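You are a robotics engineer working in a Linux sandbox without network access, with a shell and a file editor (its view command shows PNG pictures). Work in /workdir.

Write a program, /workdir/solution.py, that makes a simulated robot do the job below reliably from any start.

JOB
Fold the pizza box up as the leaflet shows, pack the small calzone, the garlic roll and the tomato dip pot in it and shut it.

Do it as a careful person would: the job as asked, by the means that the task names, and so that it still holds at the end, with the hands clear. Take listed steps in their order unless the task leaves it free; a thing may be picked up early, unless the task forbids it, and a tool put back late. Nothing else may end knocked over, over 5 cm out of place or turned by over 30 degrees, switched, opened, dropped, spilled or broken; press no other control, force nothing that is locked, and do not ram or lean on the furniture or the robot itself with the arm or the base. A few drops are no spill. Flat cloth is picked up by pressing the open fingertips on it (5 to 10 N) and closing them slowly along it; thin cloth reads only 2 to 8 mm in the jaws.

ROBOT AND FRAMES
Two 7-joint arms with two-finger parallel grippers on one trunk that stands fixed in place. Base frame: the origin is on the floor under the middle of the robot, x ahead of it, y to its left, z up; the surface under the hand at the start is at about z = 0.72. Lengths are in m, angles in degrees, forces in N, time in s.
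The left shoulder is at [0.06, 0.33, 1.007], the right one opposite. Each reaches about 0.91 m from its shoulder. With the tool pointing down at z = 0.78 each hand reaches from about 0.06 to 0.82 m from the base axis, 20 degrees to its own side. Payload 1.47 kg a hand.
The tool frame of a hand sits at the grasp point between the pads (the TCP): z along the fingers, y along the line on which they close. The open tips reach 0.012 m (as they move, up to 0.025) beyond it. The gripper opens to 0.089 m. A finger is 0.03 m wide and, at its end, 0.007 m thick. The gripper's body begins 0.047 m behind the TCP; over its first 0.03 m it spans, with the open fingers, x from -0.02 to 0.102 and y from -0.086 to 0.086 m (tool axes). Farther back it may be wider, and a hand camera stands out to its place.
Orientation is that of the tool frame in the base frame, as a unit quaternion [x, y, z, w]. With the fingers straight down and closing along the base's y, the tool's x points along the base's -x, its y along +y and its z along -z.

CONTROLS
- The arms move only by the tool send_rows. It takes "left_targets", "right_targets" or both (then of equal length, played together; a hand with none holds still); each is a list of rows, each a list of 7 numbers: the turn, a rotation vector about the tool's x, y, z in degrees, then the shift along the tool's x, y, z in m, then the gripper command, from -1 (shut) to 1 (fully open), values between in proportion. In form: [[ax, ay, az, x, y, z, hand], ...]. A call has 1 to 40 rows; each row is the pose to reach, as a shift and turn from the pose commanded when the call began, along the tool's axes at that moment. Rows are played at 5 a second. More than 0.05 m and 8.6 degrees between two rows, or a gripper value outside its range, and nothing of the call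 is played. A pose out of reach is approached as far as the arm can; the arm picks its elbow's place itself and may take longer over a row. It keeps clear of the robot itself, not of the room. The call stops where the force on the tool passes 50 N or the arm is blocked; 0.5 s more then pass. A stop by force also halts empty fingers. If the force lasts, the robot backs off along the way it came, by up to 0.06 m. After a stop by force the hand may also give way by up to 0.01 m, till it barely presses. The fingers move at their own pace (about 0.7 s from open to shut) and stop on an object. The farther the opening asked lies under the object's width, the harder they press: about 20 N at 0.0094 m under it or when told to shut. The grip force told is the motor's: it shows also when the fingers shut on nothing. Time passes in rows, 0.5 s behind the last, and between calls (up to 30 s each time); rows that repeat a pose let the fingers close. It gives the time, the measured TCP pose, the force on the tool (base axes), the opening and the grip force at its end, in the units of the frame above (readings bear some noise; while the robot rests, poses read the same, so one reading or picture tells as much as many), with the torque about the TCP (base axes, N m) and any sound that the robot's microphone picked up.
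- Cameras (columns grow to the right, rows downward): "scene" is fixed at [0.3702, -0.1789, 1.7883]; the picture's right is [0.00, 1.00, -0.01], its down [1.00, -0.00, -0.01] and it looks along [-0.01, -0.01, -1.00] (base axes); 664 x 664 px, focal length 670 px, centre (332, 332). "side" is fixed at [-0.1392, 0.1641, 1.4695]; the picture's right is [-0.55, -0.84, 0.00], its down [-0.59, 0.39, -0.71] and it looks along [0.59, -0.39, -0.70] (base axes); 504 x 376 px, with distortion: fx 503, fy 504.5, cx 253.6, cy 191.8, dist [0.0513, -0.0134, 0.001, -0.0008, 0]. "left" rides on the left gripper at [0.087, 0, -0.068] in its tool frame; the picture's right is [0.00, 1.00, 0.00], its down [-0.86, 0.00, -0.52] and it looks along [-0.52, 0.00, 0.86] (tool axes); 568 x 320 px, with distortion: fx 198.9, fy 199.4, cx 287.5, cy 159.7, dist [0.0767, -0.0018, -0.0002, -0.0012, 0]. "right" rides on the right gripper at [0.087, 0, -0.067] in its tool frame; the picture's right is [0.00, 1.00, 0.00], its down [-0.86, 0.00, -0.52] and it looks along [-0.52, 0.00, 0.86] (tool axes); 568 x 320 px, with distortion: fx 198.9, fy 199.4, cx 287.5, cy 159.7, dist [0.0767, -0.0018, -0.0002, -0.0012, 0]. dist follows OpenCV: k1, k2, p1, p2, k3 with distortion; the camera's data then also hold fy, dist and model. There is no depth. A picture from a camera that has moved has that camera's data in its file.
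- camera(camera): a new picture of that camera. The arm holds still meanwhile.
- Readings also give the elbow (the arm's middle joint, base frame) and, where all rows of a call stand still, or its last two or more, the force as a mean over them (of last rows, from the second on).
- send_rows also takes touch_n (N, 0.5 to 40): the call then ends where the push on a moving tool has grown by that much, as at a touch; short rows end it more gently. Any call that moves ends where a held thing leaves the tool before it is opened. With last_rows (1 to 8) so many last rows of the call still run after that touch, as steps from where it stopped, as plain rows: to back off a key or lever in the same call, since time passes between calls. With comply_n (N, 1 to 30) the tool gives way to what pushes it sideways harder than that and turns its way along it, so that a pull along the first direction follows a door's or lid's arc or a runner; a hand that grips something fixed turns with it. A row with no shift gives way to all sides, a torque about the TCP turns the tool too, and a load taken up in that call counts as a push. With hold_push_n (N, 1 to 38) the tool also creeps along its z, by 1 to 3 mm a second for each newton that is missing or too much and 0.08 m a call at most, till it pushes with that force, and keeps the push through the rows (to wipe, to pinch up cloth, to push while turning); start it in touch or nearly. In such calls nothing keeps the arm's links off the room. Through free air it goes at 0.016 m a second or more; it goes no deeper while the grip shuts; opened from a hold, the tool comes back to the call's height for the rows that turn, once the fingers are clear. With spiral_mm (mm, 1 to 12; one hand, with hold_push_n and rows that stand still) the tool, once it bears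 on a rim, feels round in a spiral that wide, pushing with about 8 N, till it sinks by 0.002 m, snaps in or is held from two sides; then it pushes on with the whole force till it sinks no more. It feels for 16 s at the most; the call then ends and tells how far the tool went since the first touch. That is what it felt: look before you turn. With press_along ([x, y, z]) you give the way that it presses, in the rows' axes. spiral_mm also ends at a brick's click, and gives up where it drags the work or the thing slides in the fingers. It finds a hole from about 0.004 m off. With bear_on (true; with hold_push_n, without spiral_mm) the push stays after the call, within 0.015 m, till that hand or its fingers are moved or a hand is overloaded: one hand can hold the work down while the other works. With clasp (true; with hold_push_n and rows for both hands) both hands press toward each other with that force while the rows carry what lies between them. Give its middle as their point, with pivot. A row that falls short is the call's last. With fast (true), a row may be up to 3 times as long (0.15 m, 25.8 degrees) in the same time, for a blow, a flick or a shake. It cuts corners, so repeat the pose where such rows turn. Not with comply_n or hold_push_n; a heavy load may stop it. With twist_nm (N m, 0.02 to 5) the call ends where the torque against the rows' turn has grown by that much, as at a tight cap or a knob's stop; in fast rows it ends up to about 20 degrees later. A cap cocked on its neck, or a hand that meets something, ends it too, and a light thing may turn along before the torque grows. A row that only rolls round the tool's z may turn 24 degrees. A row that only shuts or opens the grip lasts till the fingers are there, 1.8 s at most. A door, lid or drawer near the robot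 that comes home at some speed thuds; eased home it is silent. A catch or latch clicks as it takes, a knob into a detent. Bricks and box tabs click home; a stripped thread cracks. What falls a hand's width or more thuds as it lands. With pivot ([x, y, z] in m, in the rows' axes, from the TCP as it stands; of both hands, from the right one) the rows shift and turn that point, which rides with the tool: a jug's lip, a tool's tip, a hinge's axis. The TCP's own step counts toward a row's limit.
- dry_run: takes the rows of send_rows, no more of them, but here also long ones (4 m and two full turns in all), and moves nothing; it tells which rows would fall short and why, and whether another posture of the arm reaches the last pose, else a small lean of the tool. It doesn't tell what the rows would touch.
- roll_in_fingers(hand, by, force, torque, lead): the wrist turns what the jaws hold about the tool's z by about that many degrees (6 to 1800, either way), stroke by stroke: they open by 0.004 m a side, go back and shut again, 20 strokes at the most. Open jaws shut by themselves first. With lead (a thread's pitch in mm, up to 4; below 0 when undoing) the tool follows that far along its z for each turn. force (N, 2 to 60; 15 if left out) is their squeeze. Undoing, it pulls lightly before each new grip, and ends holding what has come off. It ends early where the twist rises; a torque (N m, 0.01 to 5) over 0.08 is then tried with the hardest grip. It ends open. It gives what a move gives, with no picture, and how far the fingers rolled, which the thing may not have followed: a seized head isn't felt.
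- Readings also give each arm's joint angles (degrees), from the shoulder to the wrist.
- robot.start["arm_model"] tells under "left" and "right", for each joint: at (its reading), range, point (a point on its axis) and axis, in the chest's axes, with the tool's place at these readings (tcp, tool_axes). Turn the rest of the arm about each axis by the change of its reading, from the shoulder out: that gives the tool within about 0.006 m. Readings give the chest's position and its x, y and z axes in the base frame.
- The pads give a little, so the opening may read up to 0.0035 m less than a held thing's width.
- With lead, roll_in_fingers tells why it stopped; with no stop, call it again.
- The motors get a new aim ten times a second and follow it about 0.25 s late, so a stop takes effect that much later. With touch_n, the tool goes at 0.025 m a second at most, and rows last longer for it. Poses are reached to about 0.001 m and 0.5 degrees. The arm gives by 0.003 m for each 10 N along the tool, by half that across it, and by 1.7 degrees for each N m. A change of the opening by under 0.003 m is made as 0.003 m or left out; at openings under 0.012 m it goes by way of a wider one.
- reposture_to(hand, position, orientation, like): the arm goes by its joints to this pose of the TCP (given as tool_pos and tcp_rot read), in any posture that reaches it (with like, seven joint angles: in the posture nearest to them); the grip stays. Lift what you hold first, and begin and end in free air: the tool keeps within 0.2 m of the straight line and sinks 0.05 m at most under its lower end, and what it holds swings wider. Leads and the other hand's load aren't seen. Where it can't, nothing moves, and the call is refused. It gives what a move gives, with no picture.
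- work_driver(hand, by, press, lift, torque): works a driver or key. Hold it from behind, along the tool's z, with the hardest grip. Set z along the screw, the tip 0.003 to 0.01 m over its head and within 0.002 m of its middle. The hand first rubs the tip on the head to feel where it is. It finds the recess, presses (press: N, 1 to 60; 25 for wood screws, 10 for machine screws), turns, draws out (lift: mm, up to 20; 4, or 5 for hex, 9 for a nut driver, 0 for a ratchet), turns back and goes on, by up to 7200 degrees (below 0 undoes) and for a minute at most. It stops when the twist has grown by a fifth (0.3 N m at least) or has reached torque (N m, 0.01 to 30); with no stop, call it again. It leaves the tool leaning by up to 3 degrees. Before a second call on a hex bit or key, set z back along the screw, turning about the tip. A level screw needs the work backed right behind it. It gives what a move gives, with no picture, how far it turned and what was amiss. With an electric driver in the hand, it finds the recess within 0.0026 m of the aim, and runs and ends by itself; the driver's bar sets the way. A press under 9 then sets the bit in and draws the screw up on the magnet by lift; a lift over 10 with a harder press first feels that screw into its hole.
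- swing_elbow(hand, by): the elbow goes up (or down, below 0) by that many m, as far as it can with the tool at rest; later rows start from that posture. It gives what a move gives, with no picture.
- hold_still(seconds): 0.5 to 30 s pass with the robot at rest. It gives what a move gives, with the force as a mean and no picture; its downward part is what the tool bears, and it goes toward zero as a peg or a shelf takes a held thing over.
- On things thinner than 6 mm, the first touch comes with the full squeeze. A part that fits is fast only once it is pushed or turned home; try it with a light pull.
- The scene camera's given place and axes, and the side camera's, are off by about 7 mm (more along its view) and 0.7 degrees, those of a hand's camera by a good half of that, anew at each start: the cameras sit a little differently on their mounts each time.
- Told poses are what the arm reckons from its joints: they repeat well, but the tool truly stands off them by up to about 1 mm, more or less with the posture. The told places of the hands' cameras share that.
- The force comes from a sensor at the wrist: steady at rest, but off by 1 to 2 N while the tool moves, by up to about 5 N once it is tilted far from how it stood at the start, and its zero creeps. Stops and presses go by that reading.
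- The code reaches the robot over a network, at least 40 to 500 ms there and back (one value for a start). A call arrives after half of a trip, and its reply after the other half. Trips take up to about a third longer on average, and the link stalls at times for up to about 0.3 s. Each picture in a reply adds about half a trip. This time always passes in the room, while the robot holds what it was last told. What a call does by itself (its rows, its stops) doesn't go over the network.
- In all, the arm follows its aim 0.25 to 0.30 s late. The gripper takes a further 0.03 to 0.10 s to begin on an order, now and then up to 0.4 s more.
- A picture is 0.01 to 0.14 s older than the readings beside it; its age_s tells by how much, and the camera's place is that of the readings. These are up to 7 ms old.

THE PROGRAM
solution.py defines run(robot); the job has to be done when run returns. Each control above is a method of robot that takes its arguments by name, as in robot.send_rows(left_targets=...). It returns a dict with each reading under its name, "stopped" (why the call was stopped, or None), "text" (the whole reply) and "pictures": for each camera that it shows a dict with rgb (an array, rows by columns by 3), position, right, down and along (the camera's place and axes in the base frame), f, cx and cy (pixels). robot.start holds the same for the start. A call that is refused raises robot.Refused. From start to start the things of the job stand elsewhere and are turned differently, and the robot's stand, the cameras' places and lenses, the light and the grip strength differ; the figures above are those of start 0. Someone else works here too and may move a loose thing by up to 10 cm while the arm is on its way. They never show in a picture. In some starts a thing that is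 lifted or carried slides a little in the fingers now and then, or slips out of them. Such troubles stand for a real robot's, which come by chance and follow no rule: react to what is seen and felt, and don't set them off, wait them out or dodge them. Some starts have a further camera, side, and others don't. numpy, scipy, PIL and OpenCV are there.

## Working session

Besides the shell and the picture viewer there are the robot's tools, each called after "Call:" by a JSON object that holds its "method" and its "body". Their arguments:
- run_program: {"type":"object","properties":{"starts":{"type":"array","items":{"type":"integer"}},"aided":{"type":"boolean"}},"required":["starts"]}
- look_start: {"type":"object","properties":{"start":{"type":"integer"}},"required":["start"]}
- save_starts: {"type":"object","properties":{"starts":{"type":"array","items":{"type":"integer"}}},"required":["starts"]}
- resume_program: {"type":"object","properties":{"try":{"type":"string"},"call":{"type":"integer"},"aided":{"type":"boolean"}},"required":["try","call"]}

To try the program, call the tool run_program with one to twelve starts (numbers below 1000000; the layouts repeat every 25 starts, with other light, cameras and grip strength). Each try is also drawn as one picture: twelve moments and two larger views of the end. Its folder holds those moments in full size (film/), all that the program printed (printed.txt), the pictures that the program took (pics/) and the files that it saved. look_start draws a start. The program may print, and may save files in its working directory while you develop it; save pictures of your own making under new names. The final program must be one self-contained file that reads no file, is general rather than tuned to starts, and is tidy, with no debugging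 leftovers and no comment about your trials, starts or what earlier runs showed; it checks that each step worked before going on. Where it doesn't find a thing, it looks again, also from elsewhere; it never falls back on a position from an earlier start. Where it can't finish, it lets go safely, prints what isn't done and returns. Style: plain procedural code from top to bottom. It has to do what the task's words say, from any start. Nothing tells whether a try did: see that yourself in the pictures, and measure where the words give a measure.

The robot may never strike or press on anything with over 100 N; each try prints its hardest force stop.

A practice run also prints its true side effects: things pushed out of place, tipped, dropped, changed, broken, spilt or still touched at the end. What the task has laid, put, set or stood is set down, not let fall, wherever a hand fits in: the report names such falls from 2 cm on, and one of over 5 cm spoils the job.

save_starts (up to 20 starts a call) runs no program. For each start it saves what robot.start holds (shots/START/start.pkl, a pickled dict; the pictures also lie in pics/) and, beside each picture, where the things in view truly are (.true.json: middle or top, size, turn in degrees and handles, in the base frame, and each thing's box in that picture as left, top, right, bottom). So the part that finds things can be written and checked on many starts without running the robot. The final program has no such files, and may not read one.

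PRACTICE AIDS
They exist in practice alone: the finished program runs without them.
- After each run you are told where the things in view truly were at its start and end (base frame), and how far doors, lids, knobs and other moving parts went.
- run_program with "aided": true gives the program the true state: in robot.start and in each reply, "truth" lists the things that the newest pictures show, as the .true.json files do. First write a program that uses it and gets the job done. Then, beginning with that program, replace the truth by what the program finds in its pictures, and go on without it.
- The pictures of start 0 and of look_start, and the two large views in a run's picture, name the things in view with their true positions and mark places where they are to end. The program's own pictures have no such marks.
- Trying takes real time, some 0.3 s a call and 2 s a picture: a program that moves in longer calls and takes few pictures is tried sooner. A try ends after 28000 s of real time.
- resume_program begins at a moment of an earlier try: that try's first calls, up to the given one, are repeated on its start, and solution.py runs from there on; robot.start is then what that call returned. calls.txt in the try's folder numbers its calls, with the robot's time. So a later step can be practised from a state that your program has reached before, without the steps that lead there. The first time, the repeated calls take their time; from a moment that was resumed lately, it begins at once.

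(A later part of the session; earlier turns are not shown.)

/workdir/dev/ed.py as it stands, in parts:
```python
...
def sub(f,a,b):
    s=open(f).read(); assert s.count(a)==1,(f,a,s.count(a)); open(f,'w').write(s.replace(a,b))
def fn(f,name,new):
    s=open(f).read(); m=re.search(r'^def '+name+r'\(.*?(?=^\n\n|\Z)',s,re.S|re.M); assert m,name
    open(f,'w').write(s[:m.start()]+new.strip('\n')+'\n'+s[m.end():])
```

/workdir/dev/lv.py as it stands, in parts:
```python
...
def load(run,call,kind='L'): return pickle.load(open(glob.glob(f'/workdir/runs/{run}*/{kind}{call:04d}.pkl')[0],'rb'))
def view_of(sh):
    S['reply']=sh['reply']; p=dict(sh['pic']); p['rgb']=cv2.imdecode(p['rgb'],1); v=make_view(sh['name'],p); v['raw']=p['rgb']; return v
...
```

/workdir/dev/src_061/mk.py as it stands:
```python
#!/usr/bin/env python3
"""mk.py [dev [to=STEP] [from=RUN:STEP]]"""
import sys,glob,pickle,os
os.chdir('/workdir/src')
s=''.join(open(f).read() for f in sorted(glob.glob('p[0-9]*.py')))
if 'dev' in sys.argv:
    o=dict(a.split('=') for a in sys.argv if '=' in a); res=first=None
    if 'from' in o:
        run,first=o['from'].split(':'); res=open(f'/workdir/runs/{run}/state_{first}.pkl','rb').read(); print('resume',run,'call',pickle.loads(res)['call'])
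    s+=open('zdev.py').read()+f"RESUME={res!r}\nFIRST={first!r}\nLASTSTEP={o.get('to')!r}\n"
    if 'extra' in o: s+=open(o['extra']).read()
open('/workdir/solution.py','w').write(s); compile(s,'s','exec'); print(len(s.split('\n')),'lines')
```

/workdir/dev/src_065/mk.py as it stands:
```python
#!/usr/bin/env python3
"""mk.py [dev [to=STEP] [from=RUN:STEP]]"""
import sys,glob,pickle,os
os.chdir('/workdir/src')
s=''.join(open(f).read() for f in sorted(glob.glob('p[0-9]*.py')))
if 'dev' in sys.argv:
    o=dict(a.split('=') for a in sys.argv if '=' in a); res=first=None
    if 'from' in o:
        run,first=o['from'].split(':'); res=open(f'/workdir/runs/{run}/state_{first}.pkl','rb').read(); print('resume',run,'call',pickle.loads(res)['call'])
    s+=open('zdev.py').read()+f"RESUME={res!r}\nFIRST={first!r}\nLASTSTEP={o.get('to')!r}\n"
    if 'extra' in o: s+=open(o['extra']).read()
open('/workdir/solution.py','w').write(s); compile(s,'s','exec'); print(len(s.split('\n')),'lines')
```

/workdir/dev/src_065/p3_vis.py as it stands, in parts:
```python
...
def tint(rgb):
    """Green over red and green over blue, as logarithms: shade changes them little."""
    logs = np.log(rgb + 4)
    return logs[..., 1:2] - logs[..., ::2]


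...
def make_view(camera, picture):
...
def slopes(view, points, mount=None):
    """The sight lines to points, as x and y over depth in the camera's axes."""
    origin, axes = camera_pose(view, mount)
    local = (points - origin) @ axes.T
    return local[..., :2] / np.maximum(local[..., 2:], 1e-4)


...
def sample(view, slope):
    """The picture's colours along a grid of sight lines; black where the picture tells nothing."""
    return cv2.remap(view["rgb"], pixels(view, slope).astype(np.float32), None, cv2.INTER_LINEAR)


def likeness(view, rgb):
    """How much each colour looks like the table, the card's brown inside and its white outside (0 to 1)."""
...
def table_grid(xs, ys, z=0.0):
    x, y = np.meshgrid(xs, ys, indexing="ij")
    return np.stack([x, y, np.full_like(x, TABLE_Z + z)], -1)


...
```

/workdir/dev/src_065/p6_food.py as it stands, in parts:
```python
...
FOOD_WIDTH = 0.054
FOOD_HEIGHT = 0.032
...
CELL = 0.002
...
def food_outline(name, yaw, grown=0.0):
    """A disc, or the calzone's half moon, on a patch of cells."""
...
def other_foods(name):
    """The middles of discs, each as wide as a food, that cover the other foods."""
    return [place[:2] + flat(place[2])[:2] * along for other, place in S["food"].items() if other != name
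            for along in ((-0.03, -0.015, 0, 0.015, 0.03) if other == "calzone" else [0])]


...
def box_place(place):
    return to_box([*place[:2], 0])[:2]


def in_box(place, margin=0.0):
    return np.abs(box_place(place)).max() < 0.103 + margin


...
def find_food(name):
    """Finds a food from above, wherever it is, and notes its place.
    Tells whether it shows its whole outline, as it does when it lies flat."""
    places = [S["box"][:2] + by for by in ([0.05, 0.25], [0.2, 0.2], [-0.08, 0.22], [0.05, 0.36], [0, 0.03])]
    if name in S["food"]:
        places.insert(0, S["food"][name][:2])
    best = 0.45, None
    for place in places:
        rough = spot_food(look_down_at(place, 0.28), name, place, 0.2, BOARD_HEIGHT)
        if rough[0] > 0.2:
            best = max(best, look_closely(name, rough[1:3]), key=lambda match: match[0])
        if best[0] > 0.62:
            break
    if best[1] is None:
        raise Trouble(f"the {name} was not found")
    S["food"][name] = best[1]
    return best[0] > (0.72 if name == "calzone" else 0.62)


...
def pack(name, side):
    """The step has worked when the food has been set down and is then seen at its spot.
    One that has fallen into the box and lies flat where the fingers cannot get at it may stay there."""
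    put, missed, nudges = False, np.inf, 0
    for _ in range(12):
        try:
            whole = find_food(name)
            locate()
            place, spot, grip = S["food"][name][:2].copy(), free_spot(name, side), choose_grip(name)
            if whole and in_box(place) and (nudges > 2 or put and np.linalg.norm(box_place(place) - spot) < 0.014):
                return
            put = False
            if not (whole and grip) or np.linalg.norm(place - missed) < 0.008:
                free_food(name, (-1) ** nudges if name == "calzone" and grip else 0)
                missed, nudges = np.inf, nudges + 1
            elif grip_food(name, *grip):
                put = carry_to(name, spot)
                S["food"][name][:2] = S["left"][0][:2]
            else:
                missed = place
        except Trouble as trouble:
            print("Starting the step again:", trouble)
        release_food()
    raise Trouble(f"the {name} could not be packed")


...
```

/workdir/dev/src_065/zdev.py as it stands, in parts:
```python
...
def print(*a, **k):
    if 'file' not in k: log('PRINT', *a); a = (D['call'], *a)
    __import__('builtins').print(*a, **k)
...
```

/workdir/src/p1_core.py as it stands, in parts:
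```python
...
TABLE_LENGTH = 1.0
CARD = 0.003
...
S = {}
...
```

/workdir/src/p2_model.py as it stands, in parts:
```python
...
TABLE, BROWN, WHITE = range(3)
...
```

```bash
cd /workdir/src; python3 - <<'E'
exec(open('/workdir/dev/ed.py').read())
fn('p6_food.py','food_colour','''
def food_colours(view, grid, name):
    """Maps (0 to 1) of where a view shows the pot's white lid or the baked food's gold.
    The card looks more golden in the sun than in the shade, so gold is told from it at several levels."""
    rgb, (shade, brightness) = sample(view, slopes(view, grid)), view["light"]
    if name == "dip pot":
        white = likeness(view, rgb)[..., WHITE] * (rgb[..., 1] > 1.15 * brightness)
        return [cv2.morphologyEx(white.astype(np.float32), cv2.MORPH_CLOSE, np.ones((5, 5), np.uint8))]
    over_red, over_blue = np.moveaxis(tint(rgb) - shade, -1, 0)
    bright = (over_red > -0.45) & (rgb[..., 1] > 0.6 * brightness)
    return [np.clip((over_blue - level) / 0.05, 0, 1) * bright for level in (0.29, 0.34, 0.39, 0.44)]
''')
fn('p6_food.py','spot_food','''
def spot_food(view, name, around, reach, support):
    """The best match for a food within `reach` of a point: (score, x, y, turn)."""
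    xs, ys = (middle + np.arange(-reach - 0.08, reach + 0.08, CELL) for middle in around)
    grid = table_grid(xs, ys, support + FOOD_HEIGHT * (1 if name == "dip pot" else 0.45))
    colours = np.array(food_colours(view, grid, name), np.float32)
    for point in other_foods(name):
        colours[:, np.linalg.norm(grid[..., :2] - point, axis=-1) < FOOD_WIDTH / 2] = 0
    on_table = np.outer(xs > S["edge"], ys < S["wall"] + TABLE_LENGTH)[40:-40, 40:-40]
    best = -1.0, 0, 0, 0
    for yaw in range(0, 360, 4) if name == "calzone" else [0]:
        inside, ring = food_outline(name, yaw), food_outline(name, yaw, 0.011) & ~food_outline(name, yaw, 0.003)
        pattern = (inside / inside.sum() - 1.3 * ring / ring.sum()).astype(np.float32)
        for colour in colours:
            scores = cv2.GaussianBlur(cv2.matchTemplate(colour, pattern, cv2.TM_CCORR), (0, 0), 1) * on_table
            i, j = np.unravel_index(scores.argmax(), scores.shape)
            best = max(best, (float(scores[i, j]), xs[i + 40], ys[j + 40], yaw))
    return best
''')
E
cd ..; cat > dev/fe.py <<'E'
import time
exec(open('/workdir/dev/lv.py').read())
NM={'calzone':'small calzone','dip pot':'tomato dip pot','garlic roll':'garlic roll'}
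new=spot_food
src=open('/workdir/dev/src_065/p6_food.py').read()
import re
exec(re.search(r'^def food_colour\(.*?(?=^\n\n)',src,re.S|re.M).group(0)); exec(re.search(r'^def spot_food\(.*?(?=^\n\n)',src,re.S|re.M).group(0)); old=spot_food
out=[]
for run in sorted(glob.glob('/workdir/runs/'+sys.argv[1])):
    for f in sorted(glob.glob(run+'/F*.pkl')):
        r=pickle.load(open(f,'rb'))
        if r['name']=='dip pot' or NM[r['name']] not in r['T']: continue
        S.clear(); S.update(r['S']); v=view_of(r['shot']); t=r['T'][NM[r['name']]]
        a=(v,r['name'],r['around'],r['reach'],r['support']); o=old(*a); t0=time.time(); n=new(*a); dt=time.time()-t0
        e=lambda m: np.linalg.norm(np.array(m[1:3])-t['centre'][:2])*1000
        out.append((run[-11:],f[-8:-4],r['name'],r['reach'],t['tilt'],bool(in_box(t['centre'])),o[0],n[0],e(o),e(n),dt))
pickle.dump(out,open('/workdir/dev/fe.pkl','wb'))
for nm in ('calzone','garlic roll'):
  for reach in (.11,.2):
    for ib in (False,True):
        x=np.array([o[6:] for o in out if o[2]==nm and o[3]==reach and o[5]==ib and o[4]<5])
        if len(x): print(nm,reach,'inbox',ib,len(x),'old',np.percentile(x[:,0],[0,10,50]).round(2),'new',np.percentile(x[:,1],[0,10,50]).round(2),'err',np.percentile(x[:,2],[50,90,100]).round(1),np.percentile(x[:,3],[50,90,100]).round(1),'t',x[:,4].max().round(1))
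for o in out:
    if o[4]>=5 and o[3]==.11: print(o[:6],np.round(o[6:10],2))
E
time python3 dev/fe.py '06[2-5]*'
```

```text
calzone 0.11 inbox False 59 old [0.47 0.87 0.9 ] new [0.5  0.88 0.91] err [  3.1   7.  120.6] [  3.1   6.8 121.2] t 0.3
calzone 0.11 inbox True 18 old [0.72 0.88 0.92] new [0.9  0.9  0.92] err [2.3 4.1 5. ] [2.3 4.1 5. ] t 0.3
calzone 0.2 inbox False 40 old [0.48 0.79 0.92] new [0.5  0.8  0.92] err [  2.5   6.1 121.2] [  2.5   5.4 121.2] t 1.0
calzone 0.2 inbox True 18 old [0.72 0.86 0.91] new [0.89 0.9  0.92] err [2.4 4.7 5.4] [2.7 4.7 5.4] t 0.7
garlic roll 0.11 inbox False 63 old [0.29 0.88 0.91] new [0.33 0.9  0.92] err [  1.7   3.4 185.3] [  1.6   3.7 182.5] t 0.0
garlic roll 0.11 inbox True 22 old [0.74 0.84 0.89] new [0.82 0.86 0.91] err [1.5 2.7 3.6] [1.5 3.2 3.6] t 0.0
garlic roll 0.2 inbox False 43 old [0.04 0.86 0.9 ] new [0.14 0.87 0.92] err [  1.7   3.7 155.9] [  1.7   3.7 302.6] t 0.1
garlic roll 0.2 inbox True 21 old [0.03 0.82 0.9 ] new [0.23 0.84 0.91] err [  1.6   3.4 116.7] [ 1.6  3.4 91. ] t 0.0
('064_start11', '0653', 'calzone', 0.11, 125, False) [0.73 0.73 8.19 8.19]
('064_start11', '0670', 'calzone', 0.11, 125, False) [0.76 0.76 9.07 9.07]
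('064_start11', '0675', 'calzone', 0.11, 125, False) [0.76 0.76 5.32 5.32]
('064_start11', '0690', 'calzone', 0.11, 130, False) [0.78 0.78 7.45 7.45]
('064_start11', '0702', 'calzone', 0.11, 135, False) [0.83 0.83 5.98 6.85]
('064_start11', '0707', 'calzone', 0.11, 135, False) [0.77 0.77 6.85 6.85]
('064_start11', '0727', 'calzone', 0.11, 139, False) [0.86 0.86 8.51 8.51]
('064_start11', '0732', 'calzone', 0.11, 139, False) [ 0.8   0.8  10.75 10.75]
('064_start11', '0754', 'calzone', 0.11, 113, False) [0.68 0.7  1.2  1.2 ]
('064_start11', '0771', 'calzone', 0.11, 113, False) [0.68 0.71 2.42 1.2 ]
('064_start11', '0776', 'calzone', 0.11, 113, False) [0.68 0.7  7.86 7.86]
('064_start11', '0791', 'calzone', 0.11, 113, False) [0.69 0.72 2.2  2.2 ]
('064_start11', '0803', 'calzone', 0.11, 113, False) [0.67 0.7  2.25 2.25]
('064_start11', '0808', 'calzone', 0.11, 113, False) [0.67 0.69 7.86 7.86]
('064_start11', '0836', 'calzone', 0.11, 113, False) [0.68 0.71 2.25 2.25]
('064_start11', '0848', 'calzone', 0.11, 113, False) [0.68 0.71 3.14 3.14]
('064_start11', '0853', 'calzone', 0.11, 113, False) [0.68 0.69 5.85 7.61]
('064_start11', '0868', 'calzone', 0.11, 113, False) [0.67 0.71 1.5  3.14]
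('064_start11', '0873', 'calzone', 0.11, 113, False) [0.67 0.68 5.85 7.61]
('064_start11', '0888', 'calzone', 0.11, 113, False) [0.68 0.71 1.5  3.14]
('064_start11', '0900', 'calzone', 0.11, 113, False) [0.68 0.7  3.14 3.14]
('064_start11', '0905', 'calzone', 0.11, 113, False) [0.66 0.67 5.85 7.61]
('064_start11', '0920', 'calzone', 0.11, 113, False) [0.67 0.7  3.14 3.14]
('064_start11', '0932', 'calzone', 0.11, 113, False) [0.67 0.69 2.38 2.38]
('064_start11', '0937', 'calzone', 0.11, 113, False) [0.66 0.67 7.24 7.24]
('064_start11', '0952', 'calzone', 0.11, 113, False) [0.67 0.7  2.38 3.64]
('064_start11', '0964', 'calzone', 0.11, 113, False) [0.68 0.7  1.5  1.5 ]
('064_start11', '0969', 'calzone', 0.11, 113, False) [0.67 0.68 7.61 7.61]
('064_start11', '0984', 'calzone', 0.11, 113, False) [0.68 0.7  3.32 3.32]
('064_start11', '0996', 'calzone', 0.11, 113, False) [0.68 0.7  1.5  1.5 ]
('064_start11', '1001', 'calzone', 0.11, 113, False) [0.67 0.67 7.61 7.61]
('064_start11', '1016', 'calzone', 0.11, 113, False) [0.68 0.69 1.5  1.5 ]
('064_start11', '1028', 'calzone', 0.11, 113, False) [0.67 0.7  2.25 2.25]
('064_start11', '1033', 'calzone', 0.11, 113, False) [0.66 0.68 6.71 8.52]
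('064_start11', '1047', 'calzone', 0.11, 113, False) [0.67 0.69 2.25 3.72]
('064_start11', '1081', 'garlic roll', 0.11, 123, False) [0.81 0.84 3.4  3.4 ]
('064_start11', '1086', 'garlic roll', 0.11, 123, False) [0.68 0.75 7.26 7.26]
('064_start11', '1102', 'garlic roll', 0.11, 150, True) [0.87 0.88 5.42 5.42]
('064_start11', '1115', 'garlic roll', 0.11, 154, True) [0.89 0.89 3.55 3.55]
('064_start11', '1128', 'garlic roll', 0.11, 155, True) [0.88 0.89 4.02 4.02]
('064_start11', '1141', 'garlic roll', 0.11, 156, True) [0.89 0.9  4.02 4.02]
('064_start11', '1154', 'garlic roll', 0.11, 161, True) [0.91 0.92 4.02 4.02]
('064_start11', '1167', 'garlic roll', 0.11, 162, True) [0.91 0.91 4.02 4.02]
('064_start11', '1180', 'garlic roll', 0.11, 163, True) [0.91 0.92 4.02 4.02]
('064_start11', '1193', 'garlic roll', 0.11, 163, True) [0.91 0.92 4.02 4.02]
('064_start11', '1206', 'garlic roll', 0.11, 163, True) [0.9  0.91 4.02 4.02]
('064_start11', '1219', 'garlic roll', 0.11, 163, True) [0.91 0.92 4.02 4.02]
('064_start11', '1232', 'garlic roll', 0.11, 164, True) [0.91 0.91 4.02 4.02]
('064_start11', '1245', 'garlic roll', 0.11, 164, True) [0.91 0.92 4.02 4.02]
('064_start11', '1258', 'garlic roll', 0.11, 164, True) [0.91 0.92 4.02 4.02]
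('064_start11', '1271', 'garlic roll', 0.11, 164, True) [0.92 0.92 4.02 4.02]
('064_start11', '1284', 'garlic roll', 0.11, 164, True) [0.91 0.92 4.02 4.02]
('064_start11', '1297', 'garlic roll', 0.11, 164, True) [0.91 0.92 4.02 4.02]
('064_start11', '1310', 'garlic roll', 0.11, 164, True) [0.91 0.91 4.02 4.02]
('064_start11', '1323', 'garlic roll', 0.11, 165, True) [0.91 0.91 4.02 4.02]
('064_start11', '1335', 'garlic roll', 0.11, 165, True) [0.91 0.92 4.02 4.02]
('064_start11', '1347', 'garlic roll', 0.11, 165, True) [0.91 0.92 4.02 4.02]
('064_start11', '1359', 'garlic roll', 0.11, 165, True) [0.92 0.92 4.02 4.02]
('064_start11', '1371', 'garlic roll', 0.11, 166, True) [0.91 0.91 4.02 4.02]
real	1m57.087s
user	1m53.463s
sys	0m0.870s
```

```bash
cd /workdir/src; python3 - <<'E'
exec(open('/workdir/dev/ed.py').read())
sub('p6_food.py','(0.72 if name == "calzone" else 0.62)','(0.77 if name == "calzone" else 0.62)')
E
cd ..; python3 - <<'E'
import sys
exec(open('/workdir/dev/lv.py').read())
import json
S.update(mount={'left':np.zeros(6)},food={},edge=.2,wall=-.7)
arm_balls=lambda *a:[]
for n,name,ar in [(n,'calzone',(.44,-.08)) for n in (695,697,703,714,716,727,740,746,759,771,783,801,813)]+[(n,'garlic roll',(.48,-.017)) for n in (837,839,841)]+[(n,'dip pot',(.486,-.099)) for n in (868,870)]:
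    p=json.load(open(f'runs/066_start2158/pics/{n}_left.json')); p['rgb']=cv2.imread(f'runs/066_start2158/pics/{n}_left.png')[...,::-1]
    v=make_view('left',p); S['food']={'calzone':np.array([.414,-.058,-5,0])} if name!='calzone' else {}
    print(n,name,np.round(spot_food(v,name,ar,.11,CARD),3))
E
```

```text
695 calzone [ 0.797  0.436 -0.1    0.   ]
697 calzone [ 0.792  0.436 -0.1    0.   ]
703 calzone [ 0.793  0.436 -0.1    0.   ]
714 calzone [ 0.793  0.436 -0.1    0.   ]
716 calzone [ 0.787  0.436 -0.098  0.   ]
727 calzone [  0.817   0.438  -0.06  356.   ]
740 calzone [  0.785   0.466  -0.062 356.   ]
746 calzone [  0.745   0.464  -0.06  356.   ]
759 calzone [  0.78    0.466  -0.062 356.   ]
771 calzone [  0.81    0.436  -0.062 356.   ]
783 calzone [  0.815   0.456  -0.062 356.   ]
801 calzone [  0.812   0.456  -0.062 356.   ]
813 calzone [  0.819   0.42   -0.062 356.   ]
837 garlic roll [ 0.847  0.478 -0.023  0.   ]
839 garlic roll [ 0.854  0.478 -0.023  0.   ]
841 garlic roll [ 0.859  0.478 -0.023  0.   ]
868 dip pot [ 0.906  0.486 -0.103  0.   ]
870 dip pot [ 0.898  0.486 -0.103  0.   ]
```

```bash
cd /workdir/src; python3 - <<'E'
exec(open('/workdir/dev/ed.py').read())
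sub('p6_food.py','(0.77 if name == "calzone" else 0.62)','(0.74 if name == "calzone" else 0.62)')
sub('p6_food.py','''            if whole and in_box(place) and (nudges > 2 or put and np.linalg.norm(box_place(place) - spot) < 0.014):
                return
            put = False
            if not (whole and grip) or np.linalg.norm(place - missed) < 0.008:
''','''            if (put and np.linalg.norm(box_place(place) - spot) < 0.014) or (whole and in_box(place) and nudges > 2):
                return
            put = False
            if not grip or (not whole and nudges < 2) or np.linalg.norm(place - missed) < 0.008:
''')
E
./mk.py dev
```

```text
1599 lines
```

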